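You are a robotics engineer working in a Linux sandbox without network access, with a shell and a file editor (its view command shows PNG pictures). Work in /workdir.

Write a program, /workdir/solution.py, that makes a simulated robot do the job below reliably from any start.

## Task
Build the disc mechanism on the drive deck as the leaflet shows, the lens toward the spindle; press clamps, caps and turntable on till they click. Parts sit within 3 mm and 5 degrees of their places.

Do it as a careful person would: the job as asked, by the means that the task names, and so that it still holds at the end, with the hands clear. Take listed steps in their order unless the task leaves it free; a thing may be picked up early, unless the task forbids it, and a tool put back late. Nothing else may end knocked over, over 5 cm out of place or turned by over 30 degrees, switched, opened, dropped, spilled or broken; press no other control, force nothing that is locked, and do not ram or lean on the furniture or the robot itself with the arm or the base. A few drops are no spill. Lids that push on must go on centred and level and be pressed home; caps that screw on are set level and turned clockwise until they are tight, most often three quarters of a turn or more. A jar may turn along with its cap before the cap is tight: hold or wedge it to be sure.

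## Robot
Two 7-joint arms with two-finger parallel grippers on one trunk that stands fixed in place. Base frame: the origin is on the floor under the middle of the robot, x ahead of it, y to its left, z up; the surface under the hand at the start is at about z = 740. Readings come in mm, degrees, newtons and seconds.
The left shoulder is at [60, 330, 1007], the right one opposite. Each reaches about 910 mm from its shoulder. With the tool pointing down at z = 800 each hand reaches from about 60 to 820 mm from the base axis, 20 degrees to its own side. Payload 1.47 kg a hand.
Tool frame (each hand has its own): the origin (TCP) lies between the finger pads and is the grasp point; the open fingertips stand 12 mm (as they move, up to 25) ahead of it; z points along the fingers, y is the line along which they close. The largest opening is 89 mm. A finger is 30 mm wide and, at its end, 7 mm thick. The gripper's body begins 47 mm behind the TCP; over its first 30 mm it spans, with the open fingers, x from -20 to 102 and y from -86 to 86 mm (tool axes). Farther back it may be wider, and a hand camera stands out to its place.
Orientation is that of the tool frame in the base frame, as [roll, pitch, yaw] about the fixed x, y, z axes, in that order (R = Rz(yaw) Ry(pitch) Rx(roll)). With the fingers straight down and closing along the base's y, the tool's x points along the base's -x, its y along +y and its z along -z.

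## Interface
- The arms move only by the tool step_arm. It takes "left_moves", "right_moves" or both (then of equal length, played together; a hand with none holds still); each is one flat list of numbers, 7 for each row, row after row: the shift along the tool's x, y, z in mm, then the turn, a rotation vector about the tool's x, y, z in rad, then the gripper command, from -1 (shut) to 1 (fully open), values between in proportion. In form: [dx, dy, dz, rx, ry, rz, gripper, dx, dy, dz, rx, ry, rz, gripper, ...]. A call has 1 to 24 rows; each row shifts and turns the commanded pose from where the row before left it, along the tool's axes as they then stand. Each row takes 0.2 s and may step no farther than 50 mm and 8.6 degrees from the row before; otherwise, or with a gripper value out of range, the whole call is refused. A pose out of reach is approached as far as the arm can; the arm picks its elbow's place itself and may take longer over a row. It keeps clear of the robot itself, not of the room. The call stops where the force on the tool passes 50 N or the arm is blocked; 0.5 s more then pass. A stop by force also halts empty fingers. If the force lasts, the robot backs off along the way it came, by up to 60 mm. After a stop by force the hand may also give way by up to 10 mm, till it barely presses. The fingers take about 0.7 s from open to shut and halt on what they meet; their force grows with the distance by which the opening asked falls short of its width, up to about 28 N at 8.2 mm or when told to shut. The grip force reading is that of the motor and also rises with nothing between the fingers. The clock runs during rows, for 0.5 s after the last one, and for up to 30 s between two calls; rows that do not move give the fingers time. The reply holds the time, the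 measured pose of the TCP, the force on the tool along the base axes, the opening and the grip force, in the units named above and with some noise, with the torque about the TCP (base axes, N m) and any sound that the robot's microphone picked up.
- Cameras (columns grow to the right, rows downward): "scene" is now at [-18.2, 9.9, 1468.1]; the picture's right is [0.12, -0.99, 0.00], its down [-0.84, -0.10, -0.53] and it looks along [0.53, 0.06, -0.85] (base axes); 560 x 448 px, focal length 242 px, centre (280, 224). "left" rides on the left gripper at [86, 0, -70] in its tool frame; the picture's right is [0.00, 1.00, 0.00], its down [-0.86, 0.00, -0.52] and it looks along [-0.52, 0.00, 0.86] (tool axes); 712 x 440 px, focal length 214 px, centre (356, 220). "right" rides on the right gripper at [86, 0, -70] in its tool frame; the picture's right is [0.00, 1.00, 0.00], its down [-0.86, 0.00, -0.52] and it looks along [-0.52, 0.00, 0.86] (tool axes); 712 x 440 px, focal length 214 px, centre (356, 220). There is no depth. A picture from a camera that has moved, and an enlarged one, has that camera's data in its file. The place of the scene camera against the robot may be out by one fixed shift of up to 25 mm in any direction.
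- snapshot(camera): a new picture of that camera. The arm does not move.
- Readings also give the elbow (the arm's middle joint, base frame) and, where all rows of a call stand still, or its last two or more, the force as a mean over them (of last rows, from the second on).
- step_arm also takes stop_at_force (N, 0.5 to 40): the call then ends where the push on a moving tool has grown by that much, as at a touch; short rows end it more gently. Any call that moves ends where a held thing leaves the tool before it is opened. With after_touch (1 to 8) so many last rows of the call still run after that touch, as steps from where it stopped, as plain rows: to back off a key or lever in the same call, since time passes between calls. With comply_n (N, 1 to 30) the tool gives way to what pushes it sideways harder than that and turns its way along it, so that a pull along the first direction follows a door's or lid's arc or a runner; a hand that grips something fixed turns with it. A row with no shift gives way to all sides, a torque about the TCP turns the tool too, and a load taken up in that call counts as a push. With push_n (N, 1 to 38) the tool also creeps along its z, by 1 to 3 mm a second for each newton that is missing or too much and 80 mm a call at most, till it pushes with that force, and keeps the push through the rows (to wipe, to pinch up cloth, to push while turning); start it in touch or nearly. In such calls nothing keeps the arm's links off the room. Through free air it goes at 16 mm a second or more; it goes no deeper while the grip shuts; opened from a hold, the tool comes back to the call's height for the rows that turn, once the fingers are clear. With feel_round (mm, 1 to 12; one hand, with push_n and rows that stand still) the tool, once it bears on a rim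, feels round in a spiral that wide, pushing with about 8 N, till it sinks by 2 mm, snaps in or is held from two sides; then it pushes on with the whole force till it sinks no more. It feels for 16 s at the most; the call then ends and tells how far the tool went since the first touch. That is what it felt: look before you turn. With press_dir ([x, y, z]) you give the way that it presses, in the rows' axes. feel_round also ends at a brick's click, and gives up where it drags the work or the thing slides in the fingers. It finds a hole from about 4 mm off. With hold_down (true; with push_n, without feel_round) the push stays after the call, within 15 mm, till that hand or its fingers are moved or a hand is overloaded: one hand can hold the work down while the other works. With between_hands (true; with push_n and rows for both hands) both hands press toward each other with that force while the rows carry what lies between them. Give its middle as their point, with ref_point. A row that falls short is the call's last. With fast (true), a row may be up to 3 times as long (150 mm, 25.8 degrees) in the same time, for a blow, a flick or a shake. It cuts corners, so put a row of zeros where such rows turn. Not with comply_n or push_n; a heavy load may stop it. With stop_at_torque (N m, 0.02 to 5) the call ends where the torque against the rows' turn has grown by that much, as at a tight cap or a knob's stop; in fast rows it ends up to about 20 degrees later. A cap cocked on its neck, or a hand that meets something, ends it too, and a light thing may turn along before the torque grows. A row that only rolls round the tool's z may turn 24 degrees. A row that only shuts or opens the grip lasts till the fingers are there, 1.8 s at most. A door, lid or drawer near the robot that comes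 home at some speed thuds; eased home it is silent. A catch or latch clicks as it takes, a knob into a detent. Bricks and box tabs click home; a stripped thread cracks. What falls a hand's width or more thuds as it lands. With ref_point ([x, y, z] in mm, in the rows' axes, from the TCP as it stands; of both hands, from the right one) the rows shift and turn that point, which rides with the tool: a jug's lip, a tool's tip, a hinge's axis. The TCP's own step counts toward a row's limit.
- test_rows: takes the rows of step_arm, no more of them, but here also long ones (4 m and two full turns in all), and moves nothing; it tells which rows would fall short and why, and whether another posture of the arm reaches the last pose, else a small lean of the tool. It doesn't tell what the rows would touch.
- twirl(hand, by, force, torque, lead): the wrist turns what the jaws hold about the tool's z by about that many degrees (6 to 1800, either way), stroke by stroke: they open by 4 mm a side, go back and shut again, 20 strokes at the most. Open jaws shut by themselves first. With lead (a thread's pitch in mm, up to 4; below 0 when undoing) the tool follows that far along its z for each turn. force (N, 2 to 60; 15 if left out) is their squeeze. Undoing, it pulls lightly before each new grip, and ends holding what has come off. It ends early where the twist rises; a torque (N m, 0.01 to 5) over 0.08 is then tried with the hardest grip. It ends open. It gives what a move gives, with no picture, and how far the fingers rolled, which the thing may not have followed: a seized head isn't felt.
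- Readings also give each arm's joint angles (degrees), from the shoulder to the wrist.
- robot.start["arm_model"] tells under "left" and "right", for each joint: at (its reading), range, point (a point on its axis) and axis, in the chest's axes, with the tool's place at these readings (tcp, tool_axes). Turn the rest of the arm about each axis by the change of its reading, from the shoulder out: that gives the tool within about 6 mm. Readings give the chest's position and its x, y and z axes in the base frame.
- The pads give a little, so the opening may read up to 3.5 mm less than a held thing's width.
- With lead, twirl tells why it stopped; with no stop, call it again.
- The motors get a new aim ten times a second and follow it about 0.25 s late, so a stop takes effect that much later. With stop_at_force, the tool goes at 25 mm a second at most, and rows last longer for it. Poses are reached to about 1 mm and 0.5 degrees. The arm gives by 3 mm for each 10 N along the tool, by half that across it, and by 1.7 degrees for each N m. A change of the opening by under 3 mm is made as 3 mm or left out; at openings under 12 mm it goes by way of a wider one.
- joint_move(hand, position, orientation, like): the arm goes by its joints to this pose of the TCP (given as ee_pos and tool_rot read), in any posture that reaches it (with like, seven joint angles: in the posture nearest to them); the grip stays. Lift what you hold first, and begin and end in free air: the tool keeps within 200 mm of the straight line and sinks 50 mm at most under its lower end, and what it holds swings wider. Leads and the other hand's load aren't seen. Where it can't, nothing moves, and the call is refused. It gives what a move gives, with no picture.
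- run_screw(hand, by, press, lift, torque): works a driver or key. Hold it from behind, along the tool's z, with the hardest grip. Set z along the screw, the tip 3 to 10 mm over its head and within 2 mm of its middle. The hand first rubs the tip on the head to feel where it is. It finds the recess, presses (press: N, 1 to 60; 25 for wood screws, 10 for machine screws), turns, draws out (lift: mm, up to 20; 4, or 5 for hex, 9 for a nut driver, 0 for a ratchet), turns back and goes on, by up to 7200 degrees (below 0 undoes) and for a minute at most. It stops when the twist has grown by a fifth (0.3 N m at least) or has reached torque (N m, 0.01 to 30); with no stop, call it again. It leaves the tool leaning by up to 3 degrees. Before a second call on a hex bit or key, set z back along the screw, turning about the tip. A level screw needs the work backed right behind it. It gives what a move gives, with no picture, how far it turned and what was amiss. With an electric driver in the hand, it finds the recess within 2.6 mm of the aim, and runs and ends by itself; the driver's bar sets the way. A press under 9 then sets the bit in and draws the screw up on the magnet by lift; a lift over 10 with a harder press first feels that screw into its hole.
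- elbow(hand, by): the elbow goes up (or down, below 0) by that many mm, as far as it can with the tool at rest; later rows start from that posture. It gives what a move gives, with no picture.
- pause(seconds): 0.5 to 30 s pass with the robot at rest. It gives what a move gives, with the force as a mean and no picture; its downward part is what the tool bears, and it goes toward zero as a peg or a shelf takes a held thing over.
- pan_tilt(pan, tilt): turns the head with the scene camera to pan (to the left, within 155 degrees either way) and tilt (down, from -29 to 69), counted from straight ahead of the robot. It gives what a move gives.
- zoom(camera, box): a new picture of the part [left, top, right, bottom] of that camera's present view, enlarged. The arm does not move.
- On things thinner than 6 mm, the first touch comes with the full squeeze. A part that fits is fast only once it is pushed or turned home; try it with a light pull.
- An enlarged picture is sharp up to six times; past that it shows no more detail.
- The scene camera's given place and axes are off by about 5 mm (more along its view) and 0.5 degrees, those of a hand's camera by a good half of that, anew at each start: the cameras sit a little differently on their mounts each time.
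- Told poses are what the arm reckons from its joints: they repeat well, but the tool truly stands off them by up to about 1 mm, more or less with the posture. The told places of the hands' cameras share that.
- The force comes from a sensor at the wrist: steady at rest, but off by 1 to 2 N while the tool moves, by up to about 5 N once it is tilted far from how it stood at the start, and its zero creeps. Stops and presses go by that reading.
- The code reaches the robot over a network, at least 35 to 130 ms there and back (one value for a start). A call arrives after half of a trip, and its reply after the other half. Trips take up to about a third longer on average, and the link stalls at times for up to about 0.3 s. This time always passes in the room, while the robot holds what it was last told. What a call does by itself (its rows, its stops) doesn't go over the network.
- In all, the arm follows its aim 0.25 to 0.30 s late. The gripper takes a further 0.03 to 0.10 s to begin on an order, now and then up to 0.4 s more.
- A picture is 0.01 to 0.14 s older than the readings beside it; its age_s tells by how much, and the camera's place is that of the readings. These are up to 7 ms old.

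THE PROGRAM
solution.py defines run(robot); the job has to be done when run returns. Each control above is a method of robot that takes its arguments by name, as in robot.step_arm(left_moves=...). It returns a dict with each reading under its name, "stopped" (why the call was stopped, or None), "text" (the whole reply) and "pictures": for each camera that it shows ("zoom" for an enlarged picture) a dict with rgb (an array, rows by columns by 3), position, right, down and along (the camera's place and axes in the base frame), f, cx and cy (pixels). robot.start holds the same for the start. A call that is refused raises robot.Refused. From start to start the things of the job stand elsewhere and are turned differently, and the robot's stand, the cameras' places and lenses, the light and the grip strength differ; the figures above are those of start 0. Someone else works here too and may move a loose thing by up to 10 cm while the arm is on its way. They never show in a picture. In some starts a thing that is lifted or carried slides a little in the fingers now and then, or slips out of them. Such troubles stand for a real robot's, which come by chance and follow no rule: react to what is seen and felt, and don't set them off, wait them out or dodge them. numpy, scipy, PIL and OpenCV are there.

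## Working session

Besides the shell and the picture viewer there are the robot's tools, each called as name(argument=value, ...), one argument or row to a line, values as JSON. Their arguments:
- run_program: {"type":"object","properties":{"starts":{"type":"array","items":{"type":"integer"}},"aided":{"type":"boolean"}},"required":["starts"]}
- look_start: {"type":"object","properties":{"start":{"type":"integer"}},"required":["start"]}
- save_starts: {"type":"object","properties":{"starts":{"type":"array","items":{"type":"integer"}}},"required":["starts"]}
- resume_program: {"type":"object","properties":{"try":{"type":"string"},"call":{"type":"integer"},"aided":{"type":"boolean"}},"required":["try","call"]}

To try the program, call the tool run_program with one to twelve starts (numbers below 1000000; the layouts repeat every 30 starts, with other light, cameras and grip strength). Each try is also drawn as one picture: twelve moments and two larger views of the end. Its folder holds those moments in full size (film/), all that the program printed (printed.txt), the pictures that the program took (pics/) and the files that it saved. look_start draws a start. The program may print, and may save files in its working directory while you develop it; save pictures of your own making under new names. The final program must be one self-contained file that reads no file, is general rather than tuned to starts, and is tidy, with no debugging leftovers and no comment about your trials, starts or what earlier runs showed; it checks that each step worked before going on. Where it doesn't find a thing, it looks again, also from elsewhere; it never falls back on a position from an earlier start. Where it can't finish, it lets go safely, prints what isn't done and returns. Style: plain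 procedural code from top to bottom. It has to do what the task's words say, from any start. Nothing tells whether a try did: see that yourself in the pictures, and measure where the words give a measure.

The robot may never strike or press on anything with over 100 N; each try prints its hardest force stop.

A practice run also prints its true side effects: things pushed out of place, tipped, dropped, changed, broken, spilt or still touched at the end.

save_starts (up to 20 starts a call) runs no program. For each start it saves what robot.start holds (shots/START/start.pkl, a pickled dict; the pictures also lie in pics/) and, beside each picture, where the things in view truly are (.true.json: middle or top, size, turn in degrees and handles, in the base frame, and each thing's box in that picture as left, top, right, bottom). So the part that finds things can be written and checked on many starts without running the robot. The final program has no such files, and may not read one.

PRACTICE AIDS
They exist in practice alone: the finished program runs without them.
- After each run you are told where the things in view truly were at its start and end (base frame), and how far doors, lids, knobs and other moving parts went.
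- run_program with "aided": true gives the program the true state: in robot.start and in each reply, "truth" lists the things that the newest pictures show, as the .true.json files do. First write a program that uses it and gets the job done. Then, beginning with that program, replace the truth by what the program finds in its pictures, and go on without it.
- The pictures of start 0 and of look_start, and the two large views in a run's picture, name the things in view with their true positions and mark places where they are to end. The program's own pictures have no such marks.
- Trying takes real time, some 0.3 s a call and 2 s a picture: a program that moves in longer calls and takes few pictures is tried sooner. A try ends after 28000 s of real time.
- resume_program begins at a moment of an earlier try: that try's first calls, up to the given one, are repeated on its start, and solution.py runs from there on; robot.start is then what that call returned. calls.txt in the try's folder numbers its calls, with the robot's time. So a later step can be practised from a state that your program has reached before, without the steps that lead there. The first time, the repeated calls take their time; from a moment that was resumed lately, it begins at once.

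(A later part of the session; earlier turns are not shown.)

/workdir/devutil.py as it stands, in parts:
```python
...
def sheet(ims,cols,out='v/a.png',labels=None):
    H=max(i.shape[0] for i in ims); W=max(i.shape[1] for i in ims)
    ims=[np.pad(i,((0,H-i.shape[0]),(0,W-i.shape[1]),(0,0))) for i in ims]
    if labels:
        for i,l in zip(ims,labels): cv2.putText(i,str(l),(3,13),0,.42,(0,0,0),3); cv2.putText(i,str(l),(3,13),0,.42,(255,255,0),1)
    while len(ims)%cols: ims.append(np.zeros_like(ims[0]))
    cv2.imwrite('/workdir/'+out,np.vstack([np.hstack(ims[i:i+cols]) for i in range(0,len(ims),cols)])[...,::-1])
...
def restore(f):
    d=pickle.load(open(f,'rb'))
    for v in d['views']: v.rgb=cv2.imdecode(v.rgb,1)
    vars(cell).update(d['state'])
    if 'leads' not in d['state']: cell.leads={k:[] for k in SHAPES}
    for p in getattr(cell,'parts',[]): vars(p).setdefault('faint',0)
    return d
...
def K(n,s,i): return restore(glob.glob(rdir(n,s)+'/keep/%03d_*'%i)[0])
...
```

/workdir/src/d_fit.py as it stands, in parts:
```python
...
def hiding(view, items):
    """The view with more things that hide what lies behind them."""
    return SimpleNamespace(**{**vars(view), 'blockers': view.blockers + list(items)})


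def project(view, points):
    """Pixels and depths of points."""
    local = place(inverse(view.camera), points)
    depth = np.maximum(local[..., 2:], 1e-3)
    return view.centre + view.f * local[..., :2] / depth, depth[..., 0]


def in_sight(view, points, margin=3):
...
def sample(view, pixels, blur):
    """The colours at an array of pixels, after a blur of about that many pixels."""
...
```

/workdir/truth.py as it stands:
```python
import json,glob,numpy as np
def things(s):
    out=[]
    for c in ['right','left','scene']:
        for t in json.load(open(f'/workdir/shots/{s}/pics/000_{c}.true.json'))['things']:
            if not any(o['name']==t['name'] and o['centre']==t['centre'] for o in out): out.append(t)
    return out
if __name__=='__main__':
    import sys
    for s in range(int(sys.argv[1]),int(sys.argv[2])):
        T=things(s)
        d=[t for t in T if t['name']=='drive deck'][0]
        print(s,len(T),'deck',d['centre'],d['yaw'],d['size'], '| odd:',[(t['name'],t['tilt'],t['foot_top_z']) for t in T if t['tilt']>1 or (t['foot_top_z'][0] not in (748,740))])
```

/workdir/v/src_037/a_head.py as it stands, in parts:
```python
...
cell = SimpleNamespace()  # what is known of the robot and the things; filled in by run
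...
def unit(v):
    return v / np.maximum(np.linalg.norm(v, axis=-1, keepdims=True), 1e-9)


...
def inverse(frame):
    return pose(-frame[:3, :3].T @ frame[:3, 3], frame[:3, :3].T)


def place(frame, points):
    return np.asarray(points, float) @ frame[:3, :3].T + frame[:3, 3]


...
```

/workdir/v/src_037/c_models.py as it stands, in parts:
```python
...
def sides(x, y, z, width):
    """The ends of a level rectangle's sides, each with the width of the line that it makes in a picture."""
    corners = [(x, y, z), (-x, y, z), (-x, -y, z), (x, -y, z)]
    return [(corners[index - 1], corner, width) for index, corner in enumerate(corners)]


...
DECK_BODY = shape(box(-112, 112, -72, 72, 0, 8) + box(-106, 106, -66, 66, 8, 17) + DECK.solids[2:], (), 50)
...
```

```bash
cd /workdir && cat src/h_plan.py; cat devutil.py | head -80; cat x3.py; cat resume.py
```

```text
# ---------------------------------------------------------------- choosing grips

def finger_room(tool, gaps, but):
    """The room that the fingers have at these openings, at the pose and on the way in to it."""
    points = np.vstack([finger_points(gap) for gap in gaps])
    points = place(tool, np.vstack([points, *[finger_points(max(gaps))[::2] - back * Z for back in (14, 30)]]))
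    return room_for(points, things(but), 6), over_ground(points)


def strain(hand, tool, but):
    """How awkward the pose is for the arm; inf where it has no room or cannot reach."""
    if not within_reach(hand, tool, but) or not within_reach(hand, raised(tool @ shift(z=-25), 30), but):
        return np.inf
    joints = posture(hand, tool)
    return abs(joints[6]) / 150 + abs(joints[4]) / 40 + max(0, 55 - joints[3]) / 8


def over_origin(height, width, aside, pitch):
    """The tool over the origin, moved aside and pitched about its lower corner, which is at this height."""
    corner = -15 * np.sign(pitch)
    return shift(aside, 0, height) @ DOWN @ shift(x=corner) @ turn(Y, pitch) @ shift(-corner, 0, -tip_ahead(width))


def upright_grips(kind):
    """The grips from above, each with the tool's pose in the part's frame; pitched ones reach nearer and farther."""
    upright, step = (turn(Y, -90), 3) if kind == 'rail' else (np.eye(4), 5)
    grips = []
    for rank, (width, height, yaws) in enumerate(HOLDS[kind]):
        ways = [(aside, 0) for aside in (np.arange(2.5, 44, 2.5) if width == RAIL_WIDTH else (4, 7.5, 11.5))]
        if rank == 0 and kind != 'rail':
            ways += [(8, -10), (10, -20)]
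        ways = [(0, 0)] + [(side * aside, side * pitch) for aside, pitch in ways for side in (-1, 1)]
        grips += [SimpleNamespace(tool=upright @ turn(Z, degrees) @ over_origin(height, width, aside, pitch),
                                  width=width, cost=abs(aside) / 3 + abs(pitch) / 5 + step * rank)
                  for degrees in yaws for aside, pitch in ways]
    return grips


def crossings(kind, frame):
    """Where fingers can close across a part that lies anyhow: direction, width and height along its axis."""
    if kind == 'rail':
        found = [(frame[:3, 2], RAIL_LENGTH, 0)]
    elif kind == 'clamp':
        found = [(frame[:3, 1], 50, 2), (frame[:3, 1], 12, 9), (frame[:3, 2], 14, 7), (frame[:3, 0], 9, 5)]
    elif kind == 'pickup':
        found = [(frame[:3, 0], 28, 9), (frame[:3, 1], 52, 10)]
    else:
        widest, hold = max(SHAPES[kind].cones, key=lambda cone: cone[2] + cone[4]), HOLDS[kind][0]
        places = [(2 * widest[2], (widest[3] + widest[5]) / 2)]
        if hold[0] < 2 * widest[2]:
            places.append((hold[0], hold[1] + 5))
        on_end = abs(frame[2, 2]) > 0.99
        across = frame[:3, 0] if on_end else unit(np.cross(frame[:3, 2], Z))
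        found = [(turn(frame[:3, 2], degrees)[:3, :3] @ across, *spot)
                 for degrees in (range(0, 180, 30) if on_end else (0, -20, 20)) for spot in places]
        if kind in ('cap', 'gear motor'):
            found.append((frame[:3, 2], round(SHAPES[kind].high[2]), SHAPES[kind].middle[2]))
    return [(side * across, width, height)
            for across, width, height in found for side in (-1, 1) if abs(across[2]) < 0.5]


def deepest(tool, width, obstacles, margin):
    """How far, up to 7 mm, the fingers can go on from this pose and stay this much over the ground."""
    fingers, depth = np.vstack([finger_points(width)[::3], finger_points(width + 5)]), 7
    while depth > 0:
        points = place(tool @ shift(z=depth), fingers)
        lack = -over_ground(points - margin * Z)
        lack = lack if lack > 0 else 1 - room_for(place(tool @ shift(z=depth), finger_points(width + 5)), obstacles, 2)
        if lack <= 0:
            break
        depth -= max(lack, 0.3)
    return depth


def righting_grips(part, frame):
    """Grips across a part that leans or lies on its side or head, such that tilting the tool stands it up."""
    kind, grips = part.kind, []
    obstacles = [(SHAPES[kind], frame)] + things(part)
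    for across, width, height in crossings(kind, frame):
        forward = unit(np.cross(across, -Z))
        above = pose(place(frame, height * Z), np.column_stack([forward, across, np.cross(forward, across)]))
        for pitch, aside in [(0, 13.5), (0, -13.5), (15, 11.5), *product((0, -15, -30), (11.5, 8, 0, -8, -11.5))]:
            tool = above @ turn(Y, pitch) @ shift(aside, 0, -tip_ahead(width))
            depth = deepest(tool, width, obstacles, 0.3 if kind == 'rail' else 1.2)
            if depth > (1 if kind == 'rail' else 2):
                grip = SimpleNamespace(tool=inverse(frame) @ tool @ shift(z=depth), width=width)
                grip.cost = (setting_down(kind, inverse(grip.tool), width)[0] + 4 / depth
                             + (abs(aside) / 8 if kind != 'clamp' else 20 / width) + 4 * (abs(aside) > 12))
                grips.append(grip)
    return grips


def setting_down(kind, held, width):
    """How to set down a part that is held in this pose, as nearly upright as the hand can tilt without dropping it.

    Gives the cost of the tilt and drop that are left, and the tool's pose over a spot at the origin.
    """
    points, found = place(held, SHAPES[kind].points), []
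    for pitch in range(-30, 61, 5):
        tool = DOWN @ turn(Y, pitch)
        up = tool[2, :3]
        lowest_finger, lowest_part = (finger_points(width) @ up).min(), (points @ up).min()
        tilt = abs(angle(held[:3, 2], up) - 90 * (kind == 'rail'))
        found.append((tilt / 5 + 1.5 * max(0, lowest_part - lowest_finger) + abs(pitch) / 200,
                      shift(*-middle_of(kind, tool @ held)[:2], -min(lowest_finger, lowest_part)) @ tool))
    return min(found, key=lambda entry: entry[0])


def seat_poses(kind, seat):
    """All the poses in which the part is home, in the deck's frame."""
    yaws = {'pickup': [0], 'rail': [0, 180], 'clamp': [0, 180]}.get(kind, ALL_ROUND)
    return [pose(seat[:3, 3]) @ turn(Z, degrees) @ pose(axes=seat[:3, :3]) for degrees in yaws]


def release_pose(home, width):
    """Where the part is let go: fingers on a rail's ends have to stay over the stops of its grooves."""
    return raised(home, 4.2 if width == RAIL_LENGTH else 0)


def release_gap(width):
    return max(width + 5, LEAST_GAP)


def drop_gap(width):
    return min(width + 12, FULL_GAP)


def best_seating(hand, part, seat, grip):
    """The cost of setting the part in with this grip, and the part's pose on the deck for that."""
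    found = []
    for home in seat_poses(part.kind, seat):
        key = (hand, *(home @ grip.tool)[:3].round(2).ravel())
        if key not in cell.seatings:
            tool = cell.deck @ release_pose(home, grip.width) @ grip.tool
            room = finger_room(tool, (grip.width, release_gap(grip.width)), part)[0]
            ease = room + 5 * (grip.width == RAIL_LENGTH)
            cell.seatings[key] = 6 / ease + strain(hand, tool, part) if room > 0.4 else np.inf
        found.append((cell.seatings[key], home))
    return min(found, key=lambda entry: entry[0])


def best_taking(hand, part, tool, width):
    """The cost of taking the part with the tool in this pose, and the opening to come down with."""
    found = []
    for spare in (12, 8, 5):
        opening = min(max(width + spare, LEAST_GAP), FULL_GAP)
        room, height = finger_room(tool, (width, opening), part)
        if room > 0.8 and height > {RAIL_WIDTH: -0.9, RAIL_LENGTH: -0.2}.get(width, 0.3):
            found.append((8 / room + (16 / spare if width > 4 else spare / 4), opening))
    if not found:
        return np.inf, None
    return min(found)[0] + strain(hand, tool, part), min(found)[1]


def past_trouble(part, hand, tool):
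    """The cost that earlier failures lay on this hand, and on grips that are turned or as deep as this one."""
    return sum(1.5 + 3 * (angle(tool[:3, 1], failed[:3, 1]) < 25) + 1.2 * (abs(tool[2, 3] - failed[2, 3]) < 1.2)
               for by, failed in part.failed if by == hand)


def choose_grip(part, frame, seat):
    """The best way to take the part from this pose: straight to its seat, or else to set it down better first."""
    upright = [grip for grip in upright_grips(part.kind) if (frame @ grip.tool)[2, 2] < -0.75]
    best = SimpleNamespace(cost=np.inf)
    for direct in (True, False) if seat is not None else (False,):
        detour = 0 if direct else 12
        grips = upright + ([] if direct or best.cost < detour else righting_grips(part, frame))
        for grip, hand in product(sorted(grips, key=lambda grip: grip.cost), HANDS):
            tool = frame @ grip.tool
            cost = detour + grip.cost + cell.arms[hand].parked + past_trouble(part, hand, tool)
            if cost + 3.5 > best.cost or np.linalg.norm(from_shoulder(hand, tool[:3, 3])[:2]) > 820:
                continue
            seating, home = best_seating(hand, part, seat, grip) if direct else (1, None)
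            if cost + seating + 2.5 >= best.cost:
                continue
            taking, opening = best_taking(hand, part, tool, grip.width)
            if cost + seating + taking < best.cost:
                best = SimpleNamespace(cost=cost + seating + taking, hand=hand, tool=grip.tool, width=grip.width,
                                       opening=opening, home=home)
    return best if best.cost < np.inf else None


def free_spots(hand, part, held, width):
    """Tool poses, with their strain, that set the part down on the mat: best near, with room and far from the edge."""
    over_spot, tried = setting_down(part.kind, held, width)[1], []
    grid = np.mgrid[-130:131:10, -350:351:10, 0:1].reshape(3, -1).T
    spots, risk = place(cell.mat, grid), 3 * np.maximum(-50 - grid[:, 0], 0)
    room = np.min([distances(model, place(inverse(frame), spots + 5 * Z)) for model, frame in things(part)], axis=0)
    for index in np.argsort(np.linalg.norm(spots - part.frame[:3, 3], axis=1) - 10 * np.minimum(room, 60) + risk):
        spot = spots[index]
        if room[index] > SHAPES[part.kind].radius + 6 and all(np.linalg.norm(spot - before) > 35 for before in tried):
            tried.append(spot)
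            tools = [pose(spot) @ turn(Z, degrees) @ over_spot for degrees in ALL_ROUND]
            rated = [(strain(hand, tool, part), tool) for tool in tools
                     if finger_room(tool, (width, drop_gap(width)), part)[0] > 4]
            rated = sorted((entry for entry in rated if entry[0] < np.inf), key=lambda entry: entry[0])
            while rated:
                yield rated[0]
                rated = [entry for entry in rated if angle(entry[1][:3, 1], rated[0][1][:3, 1]) > 80]


def best_spots(hand, part, held, width, seat):
    """Poses of the tool that set the part down such that it is well taken again, the best first."""
    found, onward = [], {}
    for cost, tool in free_spots(hand, part, held, width):
        frame = landed(part.kind, tool @ held)
        key = tuple(frame[:3, 0 if part.kind in ('clamp', 'pickup') else 2:].round(1).ravel())
        if key not in onward:
            onward[key] = choose_grip(part, frame, seat)
        if onward[key]:
            found.append((cost + onward[key].cost, tool))
        if len(found) > 2 and min(entry[0] for entry in found) < 12 + len(onward):
            break
    return [tool for _, tool in sorted(found, key=lambda entry: entry[0])]


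def landed(kind, frame):
    """Where a part that is let go in this pose should come to lie."""
    axis = frame[:3, 2]
    resting = aligning(axis, axis * (Z if abs(axis[2]) > 0.7 else 1 - Z)) @ frame
    return set_on(SHAPES[kind], unrolled(kind, resting), middle_of(kind, frame), MAT_Z)


import json,glob,cv2,numpy as np,pickle,sys,os,time,types
def loadpic(f):
    d=json.load(open(f[:-4]+'.json'))
    d={k:(np.array(v) if isinstance(v,list) else v) for k,v in d.items()}
    d['rgb']=cv2.imread(f)[...,::-1].copy(); return d
def source():
    return ''.join(open(f).read() for f in sorted(glob.glob('/workdir/src/[a-z]_*.py')))
def load(g):
    for f in sorted(glob.glob('/workdir/src/[a-z]_*.py')): exec(compile(open(f).read(),f,'exec'),g)
load(globals())
def overlay(view,items,gain=1.0,reach=None,crop=None,size=None):
    im=np.clip(view.rgb.astype('f4')*gain,0,255).astype('u1').copy(); allp=[]
    for model,frame in items:
        e=edges_in_view(view,model,frame)
        if len(e)<1: continue
        px,_=project(view,place(frame,e[:,:3])); allp.append(px)
        q=match_edges(view,e,frame,reach)[3] if reach else np.ones(len(e))
        for p,w in zip(px,q): cv2.circle(im,(int(round(p[0]*16)),int(round(p[1]*16))),14,(255,0,255) if w<.4 else (0,255,0),-1,cv2.LINE_AA,4)
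    if crop and allp:
        p=np.vstack(allp); c=(p.min(0)+p.max(0))/2; h=(p.max(0)-p.min(0)).max()/2*crop+4
        s=size/(2*h); im=cv2.warpAffine(im,np.array([[s,0,size/2-s*c[0]],[0,s,size/2-s*c[1]]]),(size,size),flags=cv2.INTER_AREA if s<1 else cv2.INTER_CUBIC)
    elif crop: im=cv2.resize(im,(size,size))
    return im
def sheet(ims,cols,out='v/a.png',labels=None):
    H=max(i.shape[0] for i in ims); W=max(i.shape[1] for i in ims)
    ims=[np.pad(i,((0,H-i.shape[0]),(0,W-i.shape[1]),(0,0))) for i in ims]
    if labels:
        for i,l in zip(ims,labels): cv2.putText(i,str(l),(3,13),0,.42,(0,0,0),3); cv2.putText(i,str(l),(3,13),0,.42,(255,255,0),1)
    while len(ims)%cols: ims.append(np.zeros_like(ims[0]))
    cv2.imwrite('/workdir/'+out,np.vstack([np.hstack(ims[i:i+cols]) for i in range(0,len(ims),cols)])[...,::-1])
def edge_report(model,pairs,reaches=(1.,.6,.4,.25,.2),minq=.35):
    """per-edge offsets from (view, frame) pairs"""
    for e in edge_list(model.solids,model.marks,model.spacing):
        if len(e)<2: continue
        rnd=abs(e[0,3:]@e[-1,3:])<.9999
        c=e[:,:3].mean(0)
        if rnd: B=np.stack([np.tile(X,(len(e),1)),np.tile(Y,(len(e),1)),np.tile(Z,(len(e),1)),unit(e[:,:3]-c)],2)
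        else: B=np.tile(np.eye(3)[None],(len(e),1,1))
        vis=[]
        for v,f in pairs:
            eye=place(inverse(f),v.camera[:3,3])
            vis.append((cast(model,eye,e[:,:3]-eye).min(1)>1)&in_sight(v,place(f,e[:,:3])))
        x=np.zeros(B.shape[2]); Q=[]
        for r in reaches:
            N=np.eye(len(x))*.3; b=-x*.02; Q=[]
            for (v,f),m in zip(pairs,vis):
                if m.sum()<2: continue
                e2=e[m].copy(); e2[:,:3]+=B[m]@x
                P,n,d,q=match_edges(v,e2,f,r); J=np.einsum('ni,nij->nj',n@f[:3,:3],B[m])
                N+=J.T@(J*q[:,None]); b+=J.T@(q*d); Q.append(q)
            x+=np.linalg.solve(N,b)
        if Q and np.concatenate(Q).mean()>minq and len(np.concatenate(Q))>6:
            if rnd: r=np.linalg.norm(e[0,:3]-c); print('circ',np.r_[c,r].round(1),'->',(np.r_[c,r]+x).round(2),'q%.2f'%np.concatenate(Q).mean())
            else: print('line','xyz'[np.abs(e[0,3:]).argmax()],c.round(1),'->',(c+x).round(2),'q%.2f'%np.concatenate(Q).mean())
def alledges(m,eye): return np.vstack([m.edges,outline(m,eye)])
def param_fit(build,P,groups,reaches=(1.,.8,.6,.5,.4,.3,.25,.2,.15,.15),fixed=(),soft=1.0):
    """groups: list of dict(views, frame, known). P: dict of params"""
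    names=[k for k in P if k not in fixed]; P=dict(P); n=len(names)
    for r in reaches:
        M=build(SimpleNamespace(**P)); Ms=[build(SimpleNamespace(**{**P,k:P[k]+1e-5})) for k in names]
        N=np.eye(n+6*len(groups)); N[:n,:n]*=soft/r**2; b=np.zeros(len(N)); Q=[]
        for gi,g in enumerate(groups):
            f=g['frame']; sl=slice(n+6*gi,n+6*gi+6); N[sl,sl]=firmness(4*r,20*r)+g['known'][1]; b[sl]=g['known'][1]@offset(g['known'][0],f)
            for v in g['views']:
                eye=place(inverse(f),v.camera[:3,3]); e=alledges(M,eye)
                m=(cast(M,eye,e[:,:3]-eye).min(1)>1)&in_sight(v,place(f,e[:,:3]))&(np.abs((unit(e[:,:3]-eye)*e[:,3:]).sum(1))<.96)
                if m.sum()<4: continue
                pts,nr,d,q=match_edges(v,e[m],f,r); nl=nr@f[:3,:3]
                J=np.zeros((m.sum(),len(N)))
                for j,M2 in enumerate(Ms):
                    e2=alledges(M2,eye)
                    if e2.shape==e.shape:
                        dd=(e2[m,:3]-e[m,:3])/1e-5; dd[np.abs(dd).max(1)>50]=0; J[:,j]=(dd*nl).sum(1)
                J[:,sl]=np.c_[nr,np.cross(pts-f[:3,3],nr)]
                w=q/(.25+r)**2; N+=J.T@(J*w[:,None]); b+=J.T@(w*d); Q.append(q)
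        x=np.linalg.solve(N,b)
        for j,k in enumerate(names): P[k]+=x[j]
        for gi,g in enumerate(groups): g['frame']=nudged(g['frame'],x[n+6*gi:n+6*gi+6])
    print(' '.join(f'{k}={P[k]:.2f}' for k in P),'| q %.2f'%np.concatenate(Q).mean())
    return P,build(SimpleNamespace(**P))

def restore_from(robot,f):
    begin(robot); d=_pk.load(open(f,'rb')); d['state'].pop('reading')
    vars(cell).update(d['state']); return d
def run(robot):
    d=restore_from(robot,'/workdir/runs/031_start47/keep/037_last.pkl')
    h='right'; arm=cell.arms[h]; hold_still(); arm.aim=tool_pose(h); arm.opening=12.5
    a0=arm.aim.copy(); up=pose(a0[:3,3],(aligning(a0[:3,2],-Z)@a0)[:3,:3])
    for name,t in (('tilt aside',shift(38,12)@a0),('vert aside',shift(38,12)@up),('vert',up),('tilt',a0),('tilt low',shift(-6,19)@a0)):
        move(h,t,10)
        move(h,arm.aim@shift(z=(arm.aim[2,3]-783)/0.98),4)
        for _ in range(10):
            play(h,[arm.aim@shift(z=1.5)]*2)
            if tool_force(h)[2]>3: break
        note(name,arm.aim[2,3]-700,tool_pose(h)[:3,3]-[600,-200,700],tool_force(h),np.array(cell.reading[h+'_moment'])*1000,finger_gap(h))
        keep('x',[look(h,place(arm.aim,20*Z),45)])
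        move(h,t,10)
"""resume.py RUN START STEPINDEX [extra.py]: build a solution that continues from the kept state before that step"""
import sys,subprocess
from devutil import *
n,s,i=map(int,sys.argv[1:4])
for f in keeps(n,s,'step'):
    d=pickle.load(open(f,'rb'))
    if sum(p.seat is not None for p in d['state']['parts'])==i: break
else: raise SystemExit('no such step')
open('x_resume.py','w').write(f'''
def restore_state(robot):
    begin(robot); d=_pk.load(open({f!r},'rb')); d['state'].pop('reading')
    for h in HANDS: d['state']['arms'][h]=SimpleNamespace(**{{**vars(cell.arms[h]),**vars(d['state']['arms'][h])}})
    d['state']['parts']=[SimpleNamespace(**{{**vars(a),**vars(b)}}) for a,b in zip(cell.parts,d['state']['parts'])]
    vars(cell).update(d['state']); _CALLS[0]=d.get('call',0)
def run(robot):
    restore_state(robot); print(len(build(STEPS[{i}:{os.environ.get('END','')}])),'undone')
''')
subprocess.run(['python3','build.py','dev','x_resume.py']+sys.argv[4:]); print('try',os.path.basename(rdir(n,s)),'call',d.get('call'))
```

```bash
cd /workdir && ls -lt *.py | head -8; cat q3.py; tail -30 devutil.py; ls runs/037_start90/keep | head -80
```

```text
-rw-r--r-- 1 agent agent    851 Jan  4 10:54 q1.py
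-rw-r--r-- 1 agent agent 104221 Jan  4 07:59 solution.py
-rw-r--r-- 1 agent agent    932 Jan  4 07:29 x3.py
-rw-r--r-- 1 agent agent   1459 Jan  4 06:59 q3.py
-rw-r--r-- 1 agent agent   1056 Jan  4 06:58 q2.py
-rw-r--r-- 1 agent agent    511 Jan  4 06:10 x_resume.py
-rw-r--r-- 1 agent agent    401 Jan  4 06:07 t28.py
-rw-r--r-- 1 agent agent   1035 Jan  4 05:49 resume.py
from devutil import *
half=int(sys.argv[1]); out=[]
for j,d_ in enumerate(sorted(glob.glob('runs/0[123]*'))):
    n=int(d_[5:8])
    if n<19 or j%2!=half: continue
    for f in sorted(glob.glob(d_+'/keep/*examine.pkl')):
        try: d=pickle.load(open(f,'rb'))
        except Exception as e: continue
        kind=d['kind']
        if kind=='rail' or not d['views'] or (n<24 and kind!='cap'): continue
        d=restore(f); views=d['views']; model=SHAPES[kind]; position=d['position']; reach=16
        if on_deck(position): continue
        twins = [(SHAPES[part.kind], part.frame) for part in cell.parts if part.frame is not None and (part.kind == kind and part.seat is not None)]
        levels = [charted(hiding(view, twins), position, 2 * model.radius + reach + 5, 1.2, 25, []) for view in views]
        res=[]
        for ai,lie in enumerate(LIES[kind]+RARELY_LIES[kind]):
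            slid=[slide(levels, model, frame, reach) for frame in resting_poses(kind, position, reach, [lie])]
            slid.sort(key=lambda e:-e[0])
            sc,fr=max(((s-2*(not rests(kind,f_,2.5)),f_) for s,f_ in slid[:20]),key=lambda e:e[0])
            res.append([ai,sc,fr,None])
        best=max(r[1] for r in res)
        for r in res:
            if r[1]>best-2.2: r[3]=fit(views,model,r[2],known=(r[2],firmness(2,5)))[1]
        print(d_[5:],f[-15:-12],kind.replace(' ','_'),' '.join('%d:%.1f/%.2f'%(r[0],r[1],r[3]) for r in res if r[3] is not None),flush=True)
    return d
def rundir(n): return glob.glob('/workdir/runs/%03d_*'%n)[0]
def kept(n,i): return restore(glob.glob(rundir(n)+'/keep/%03d_*'%i)[0])
def rdir(n,s=None): return glob.glob('/workdir/runs/%03d_start%s'%(n,'*' if s is None else s))[0]
def keeps(n,s=None,tag='*'): return sorted(glob.glob(rdir(n,s)+'/keep/*_%s.pkl'%tag))
def K(n,s,i): return restore(glob.glob(rdir(n,s)+'/keep/%03d_*'%i)[0])
def ray(v,px,frame=np.eye(4)):
    c=inverse(frame)@v.camera; return c[:3,3],unit(c[:3,:3]@np.r_[(np.array(px)-v.centre)/v.f,1])
def tri(rays):
    A=sum(np.eye(3)-np.outer(d,d) for o,d in rays); b=sum((np.eye(3)-np.outer(d,d))@o for o,d in rays); p=np.linalg.solve(A,b)
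    return p.round(1),[round(np.linalg.norm(np.cross(p-o,d)),1) for o,d in rays]
KIND={'silver spindle motor':'spindle motor','gold gear motor':'gear motor','large cream gear':'cream gear','white gear':'white gear','orange gear':'orange gear','small blue gear':'blue gear','steel guide rail':'rail','laser pickup':'pickup','red gear cap':'cap','green rail clamp':'clamp','black turntable':'turntable'}
from truth import things as true_things
TILES={2:11,**{s:12 for s in (7,8,10,11,13,15,16,17,18)}}
def tiles(s,n=None):
    vs=[]
    for f in keeps(n or TILES[s],s):
        if f.endswith('step.pkl'): break
        if f.endswith('tile.pkl'): vs+=restore(f)['views']
    return vs

def surveyed(n,s):
    c='/workdir/v/leaf_%d_%d.npy'%(n,s)
    if not os.path.exists(c):
        ov=restore(keeps(n,s,'overview')[0])['views']; find_mat(ov); find_leaflet(ov); np.save(c,cell.leaflet)
    vs=[hiding(v,[(DECK_BLOCK,cell.deck)]) for v in tiles(s,n)]
    cell.mat=fit(vs,MAT_TOP,cell.mat,(6,4,3,2,1.5,1,.7),lying_flat(cell.mat))[0]
    fit_leaflet(vs,np.load(c))
    cell.leads={k:[] for k in SHAPES}; cell.blanks={k:[] for k in SHAPES}
    return vs
001_overview.pkl
002_tile.pkl
003_tile.pkl
004_tile.pkl
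005_tile.pkl
006_tile.pkl
007_tile.pkl
008_tile.pkl
009_step.pkl
010_examine.pkl
011_last.pkl
012_held.pkl
013_deck.pkl
014_deck.pkl
015_placed.pkl
016_step.pkl
017_examine.pkl
018_last.pkl
019_held.pkl
020_deck.pkl
021_deck.pkl
022_placed.pkl
023_step.pkl
024_examine.pkl
025_last.pkl
026_held.pkl
027_deck.pkl
028_deck.pkl
029_placed.pkl
030_step.pkl
031_examine.pkl
032_last.pkl
033_deck.pkl
034_deck.pkl
035_step.pkl
036_examine.pkl
037_last.pkl
038_examine.pkl
039_search.pkl
040_examine.pkl
041_search.pkl
042_tile.pkl
043_tile.pkl
044_tile.pkl
045_tile.pkl
046_search.pkl
047_tile.pkl
048_tile.pkl
049_tile.pkl
050_search.pkl
051_examine.pkl
052_search.pkl
053_tile.pkl
054_tile.pkl
055_tile.pkl
056_tile.pkl
057_search.pkl
058_tile.pkl
059_tile.pkl
060_tile.pkl
061_search.pkl
062_searchdeck.pkl
063_searchdeck.pkl
064_examine.pkl
065_search.pkl
066_tile.pkl
067_tile.pkl
068_tile.pkl
069_tile.pkl
070_search.pkl
071_tile.pkl
072_tile.pkl
073_tile.pkl
074_search.pkl
075_searchdeck.pkl
076_searchdeck.pkl
077_examine.pkl
078_search.pkl
079_tile.pkl
080_tile.pkl
```

```bash
cd /workdir && export OMP_NUM_THREADS=1 OPENBLAS_NUM_THREADS=1 && cat > q4.py <<'EOF'
from devutil import *
def rail_by_deck(view):
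    found=[]
    for a,b,_ in sides(114.3,74.3,2,0):
        a,b=place(cell.deck,[a,b]); along=unit(b-a)
        points=a+np.outer(np.arange(-55,np.linalg.norm(b-a)+55),along)
        seen=ndimage.minimum_filter1d(in_sight(view,points),17)
        light=np.log(sample(view,project(view,points)[0][None],1)[0].max(1)+40)
        inner=ndimage.percentile_filter(light,15,71)
        outer=ndimage.maximum_filter1d(light,5)
        rise=ndimage.maximum_filter1d(3.75*ndimage.gaussian_filter1d(light,1.5,order=1),3)
        fall=ndimage.maximum_filter1d(-3.75*ndimage.gaussian_filter1d(light,1.5,order=1),3)
        s1=np.minimum(np.roll(rise*seen,37),np.roll(fall*seen,-38)); s2=inner-np.maximum(np.roll(outer,42),np.roll(outer,-42))
        s=np.minimum(s1,s2); s[:45]=s[-45:]=0
        i=s.argmax()
        found.append((s[i],s1[i],s2[i],place(inverse(cell.deck),points[i])))
    return max(found,key=lambda e:e[0])
if sys.argv[1]=='p':
    for i in (2,3,4,5,6,7,8,38,39,40,41,46,50,51,52,57,61,62,63,64,65):
        d=K(37,90,i)
        print(i,['%.2f %.2f %.2f %s'%(r[0],r[1],r[2],r[3][:2].round()) for r in [rail_by_deck(hiding(v,[(DECK_BODY,cell.deck)])) for v in d['views']] if r[0]>0.02])
else:
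    out=[]
    for f in sorted(glob.glob('runs/0[23]*/keep/*_tile.pkl')):
        if '037_start90' in f or int(f[5:8])<24: continue
        d=restore(f)
        for v in d['views']:
            r=rail_by_deck(hiding(v,[(DECK_BODY,cell.deck)])); out.append((r[0],r[1],r[2],r[3].round(),f))
    out.sort(key=lambda e:-e[0]); print(len(out))
    for o in out[:15]: print(o)
EOF
python3 q4.py p; timeout 500 python3 q4.py n
```

```text
2 []
3 []
4 []
5 []
6 []
7 []
8 []
38 []
39 ['0.04 0.08 0.04 [87. 74.]']
40 []
41 []
46 []
50 []
51 []
52 ['0.04 0.06 0.04 [83. 74.]']
57 []
61 []
62 []
63 []
64 []
65 ['0.02 0.04 0.02 [84. 74.]']
1098
(np.float32(0.032117505), np.float32(0.032117505), np.float32(0.032728195), array([ 0., 74.,  2.]), 'runs/031_start68/keep/126_tile.pkl')
(np.float32(0.025278568), np.float32(0.02894026), np.float32(0.025278568), array([123.,  74.,   2.]), 'runs/037_start106/keep/003_tile.pkl')
(np.float32(0.024204254), np.float32(0.03460537), np.float32(0.024204254), array([-3., 74.,  2.]), 'runs/031_start68/keep/126_tile.pkl')
(np.float32(0.020493984), np.float32(0.03194982), np.float32(0.020493984), array([109., -74.,   2.]), 'runs/031_start75/keep/003_tile.pkl')
(np.float32(0.017814456), np.float32(0.017814456), np.float32(0.018548965), array([50., 74.,  2.]), 'runs/031_start68/keep/134_tile.pkl')
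(np.float32(0.015955133), np.float32(0.015955133), np.float32(0.016950607), array([ 6., 74.,  2.]), 'runs/026_start45/keep/024_tile.pkl')
(np.float32(0.015607357), np.float32(0.019535726), np.float32(0.015607357), array([114., -84.,   2.]), 'runs/024_start32/keep/006_tile.pkl')
(np.float32(0.013838768), np.float32(0.0407511), np.float32(0.013838768), array([-24.,  74.,   2.]), 'runs/026_start61/keep/037_tile.pkl')
(np.float32(0.013405342), np.float32(0.013405342), np.float32(0.018052578), array([86., 74.,  2.]), 'runs/024_start14/keep/014_tile.pkl')
(np.float32(0.013355732), np.float32(0.027981058), np.float32(0.013355732), array([123.,  74.,   2.]), 'runs/031_start76/keep/003_tile.pkl')
(np.float32(0.013172936), np.float32(0.013172936), np.float32(0.015464306), array([114.,   2.,   2.]), 'runs/036_start68/keep/007_tile.pkl')
(np.float32(0.013120651), np.float32(0.01336216), np.float32(0.013120651), array([114.,   1.,   2.]), 'runs/036_start68/keep/007_tile.pkl')
(np.float32(0.013100624), np.float32(0.013934167), np.float32(0.013100624), array([-14., -74.,   2.]), 'runs/031_start47/keep/002_tile.pkl')
(np.float32(0.01296048), np.float32(0.01296048), np.float32(0.016030788), array([37., 74.,  2.]), 'runs/037_start100/keep/006_tile.pkl')
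(np.float32(0.012560368), np.float32(0.020276789), np.float32(0.012560368), array([-7., 74.,  2.]), 'runs/037_start94/keep/006_tile.pkl')
```

```bash
cd /workdir && export OMP_NUM_THREADS=1 OPENBLAS_NUM_THREADS=1 && cat > q5.py <<'EOF'
from devutil import *
ims=[]
for i in (38,39,41,46,50,52,57,61,62,63):
    d=K(37,90,i)
    for v in d['views']:
        g=np.stack(np.meshgrid(np.arange(20,150,0.2),np.arange(84,64,-0.2),[2]),-1)[:,:,0]
        p=place(cell.deck,g)
        if in_sight(v,place(cell.deck,[[46,74.3,2],[121,74.3,2]])).all():
            im=np.clip(sample(v,project(v,p)[0],0.5)*1.6,0,255).astype('u1'); im[48,:30]=(255,0,0); ims.append(im)
            print(i,place(inverse(cell.deck),v.camera[:3,3]).round(), v.f/np.linalg.norm(v.camera[:3,3]-p[0,0]))
sheet(ims,2)
EOF
python3 q5.py
```

```text
39 [  3. 163. 294.] 1.901598388115784
39 [  3. 163. 294.] 1.1463044942415814
41 [ -1. 162. 295.] 1.9007387837288694
41 [ -1. 162. 295.] 1.151712934930941
50 [  7.  84. 292.] 1.6766117090255095
50 [ 14. 217. 293.] 1.5304519776916414
50 [ 14. 217. 293.] 1.5241952690148863
52 [ -1. 163. 293.] 1.8943190656752658
52 [ -1. 163. 293.] 1.1422747270258842
61 [ 10. 143. 322.] 1.9359319623778724
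61 [ 18. 275. 322.] 1.6926657136769863
62 [-27. -46. 190.] 1.4388291249144547
62 [-118.   -4.  189.] 1.3543066108534947
63 [ -2.  -3. 190.] 1.6139405095724366
63 [ 88. -46. 189.] 1.413305014079631
```

View /workdir/v/a.png

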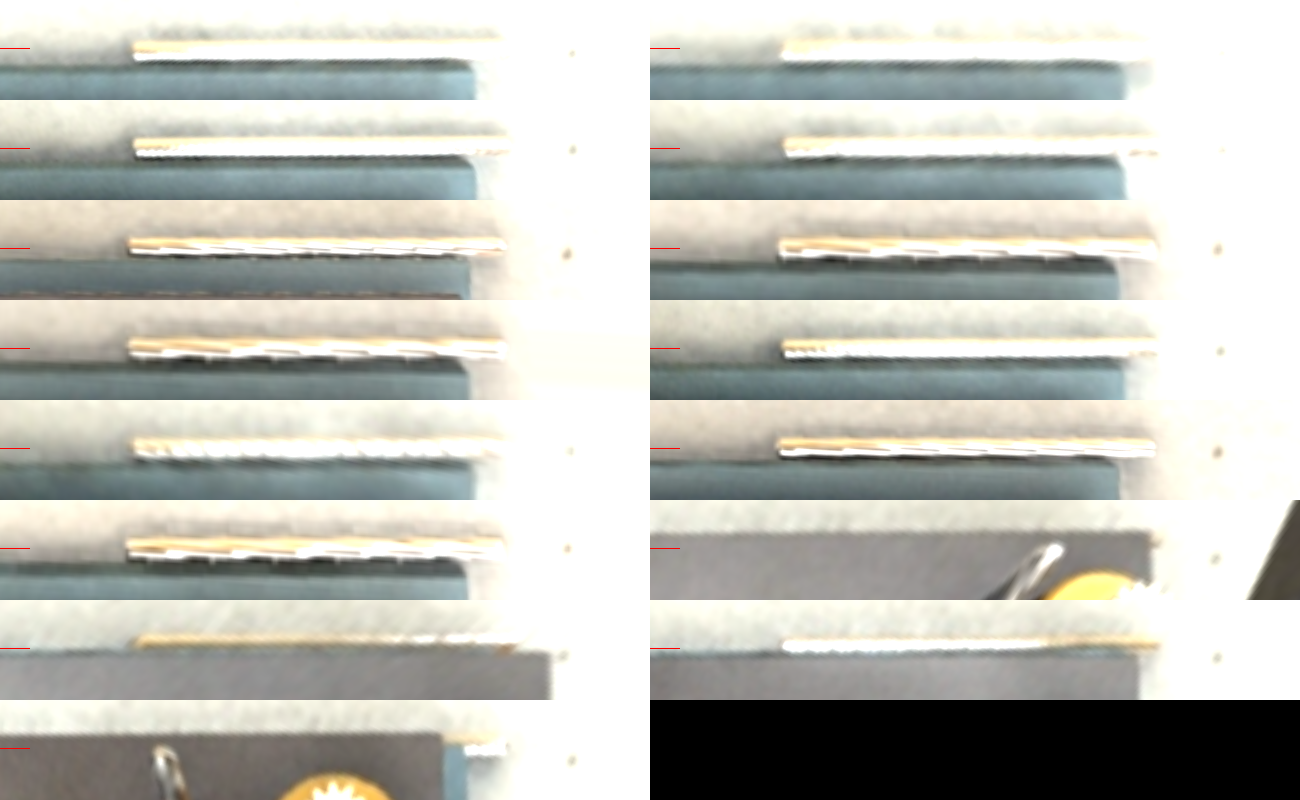

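```bash
cd /workdir && export OMP_NUM_THREADS=1 OPENBLAS_NUM_THREADS=1 && cat > q4.py <<'EOF'
from devutil import *
def rail_by_deck(view):
    found=[]
    for a,b,_ in sides(114.3,74.3,2,0):
        a,b=place(cell.deck,[a,b]); along=unit(b-a)
        points=a+np.outer(np.arange(-65,np.linalg.norm(b-a)+65),along)
        lines=np.array([points,points+5*np.cross(along,Z)])
        seen=in_sight(view,points)
        on,beside=np.log(sample(view,project(view,lines)[0],1).max(2)+40)
        ridge=np.clip(on-beside,-.2,.2)*seen
        s1=ndimage.uniform_filter1d(ridge,75); s2=ndimage.percentile_filter(ridge,25,75)
        i=s1.argmax()
        found.append((s2[i],s1[i],s2[i],place(inverse(cell.deck),points[i])))
    return max(found,key=lambda e:e[0])
if sys.argv[1]=='p':
    for i in (2,3,4,5,6,7,8,38,39,40,41,46,50,51,52,57,61,62,63,64,65):
        d=K(37,90,i)
        print(i,['%.2f %.2f %.2f %s'%(r[0],r[1],r[2],r[3][:2].round()) for r in [rail_by_deck(hiding(v,[(DECK_BODY,cell.deck)])) for v in d['views']] if r[0]>0.0])
else:
    out=[]
    for f in sorted(glob.glob('runs/0[23]*/keep/*_tile.pkl')):
        if '037_start90' in f or int(f[5:8])<24: continue
        d=restore(f)
        for v in d['views']:
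            r=rail_by_deck(hiding(v,[(DECK_BODY,cell.deck)])); out.append((r[0],r[1],r[2],r[3].round(),f))
    out.sort(key=lambda e:-e[0]); print(len(out))
    for o in out[:8]: print(o)
EOF
python3 q4.py p; timeout 500 python3 q4.py n
```

```text
2 []
3 ['0.00 0.01 0.00 [179.  74.]']
4 []
5 []
6 []
7 []
8 []
38 []
39 ['0.20 0.18 0.20 [85. 74.]', '0.15 0.16 0.15 [84. 74.]']
40 []
41 ['0.18 0.18 0.18 [85. 74.]', '0.16 0.17 0.16 [85. 74.]']
46 []
50 ['0.11 0.14 0.11 [84. 74.]', '0.16 0.17 0.16 [83. 74.]', '0.18 0.18 0.18 [84. 74.]']
51 []
52 ['0.20 0.19 0.20 [85. 74.]', '0.15 0.17 0.15 [84. 74.]']
57 []
61 ['0.12 0.16 0.12 [83. 74.]', '0.15 0.16 0.15 [83. 74.]', '0.09 0.14 0.09 [83. 74.]']
62 []
63 []
64 []
65 ['0.20 0.18 0.20 [86. 74.]', '0.16 0.17 0.16 [85. 74.]']
1098
(np.float32(0.10083246), np.float32(0.14621088), np.float32(0.10083246), array([176.,  74.,   2.]), 'runs/025_start41/keep/006_tile.pkl')
(np.float32(0.067252636), np.float32(0.12831399), np.float32(0.067252636), array([175.,  74.,   2.]), 'runs/031_start71/keep/006_tile.pkl')
(np.float32(0.05318737), np.float32(0.13558802), np.float32(0.05318737), array([114., 136.,   2.]), 'runs/024_start14/keep/006_tile.pkl')
(np.float32(0.050621033), np.float32(0.12118095), np.float32(0.050621033), array([114., 134.,   2.]), 'runs/026_start44/keep/006_tile.pkl')
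(np.float32(0.044303894), np.float32(0.09964725), np.float32(0.044303894), array([114., 131.,   2.]), 'runs/026_start44/keep/153_tile.pkl')
(np.float32(0.0369792), np.float32(0.0978798), np.float32(0.0369792), array([114., 131.,   2.]), 'runs/026_start44/keep/090_tile.pkl')
(np.float32(0.034951687), np.float32(0.09761442), np.float32(0.034951687), array([114., 130.,   2.]), 'runs/026_start44/keep/128_tile.pkl')
(np.float32(0.034334183), np.float32(0.09655365), np.float32(0.034334183), array([114., 131.,   2.]), 'runs/026_start44/keep/166_tile.pkl')
```

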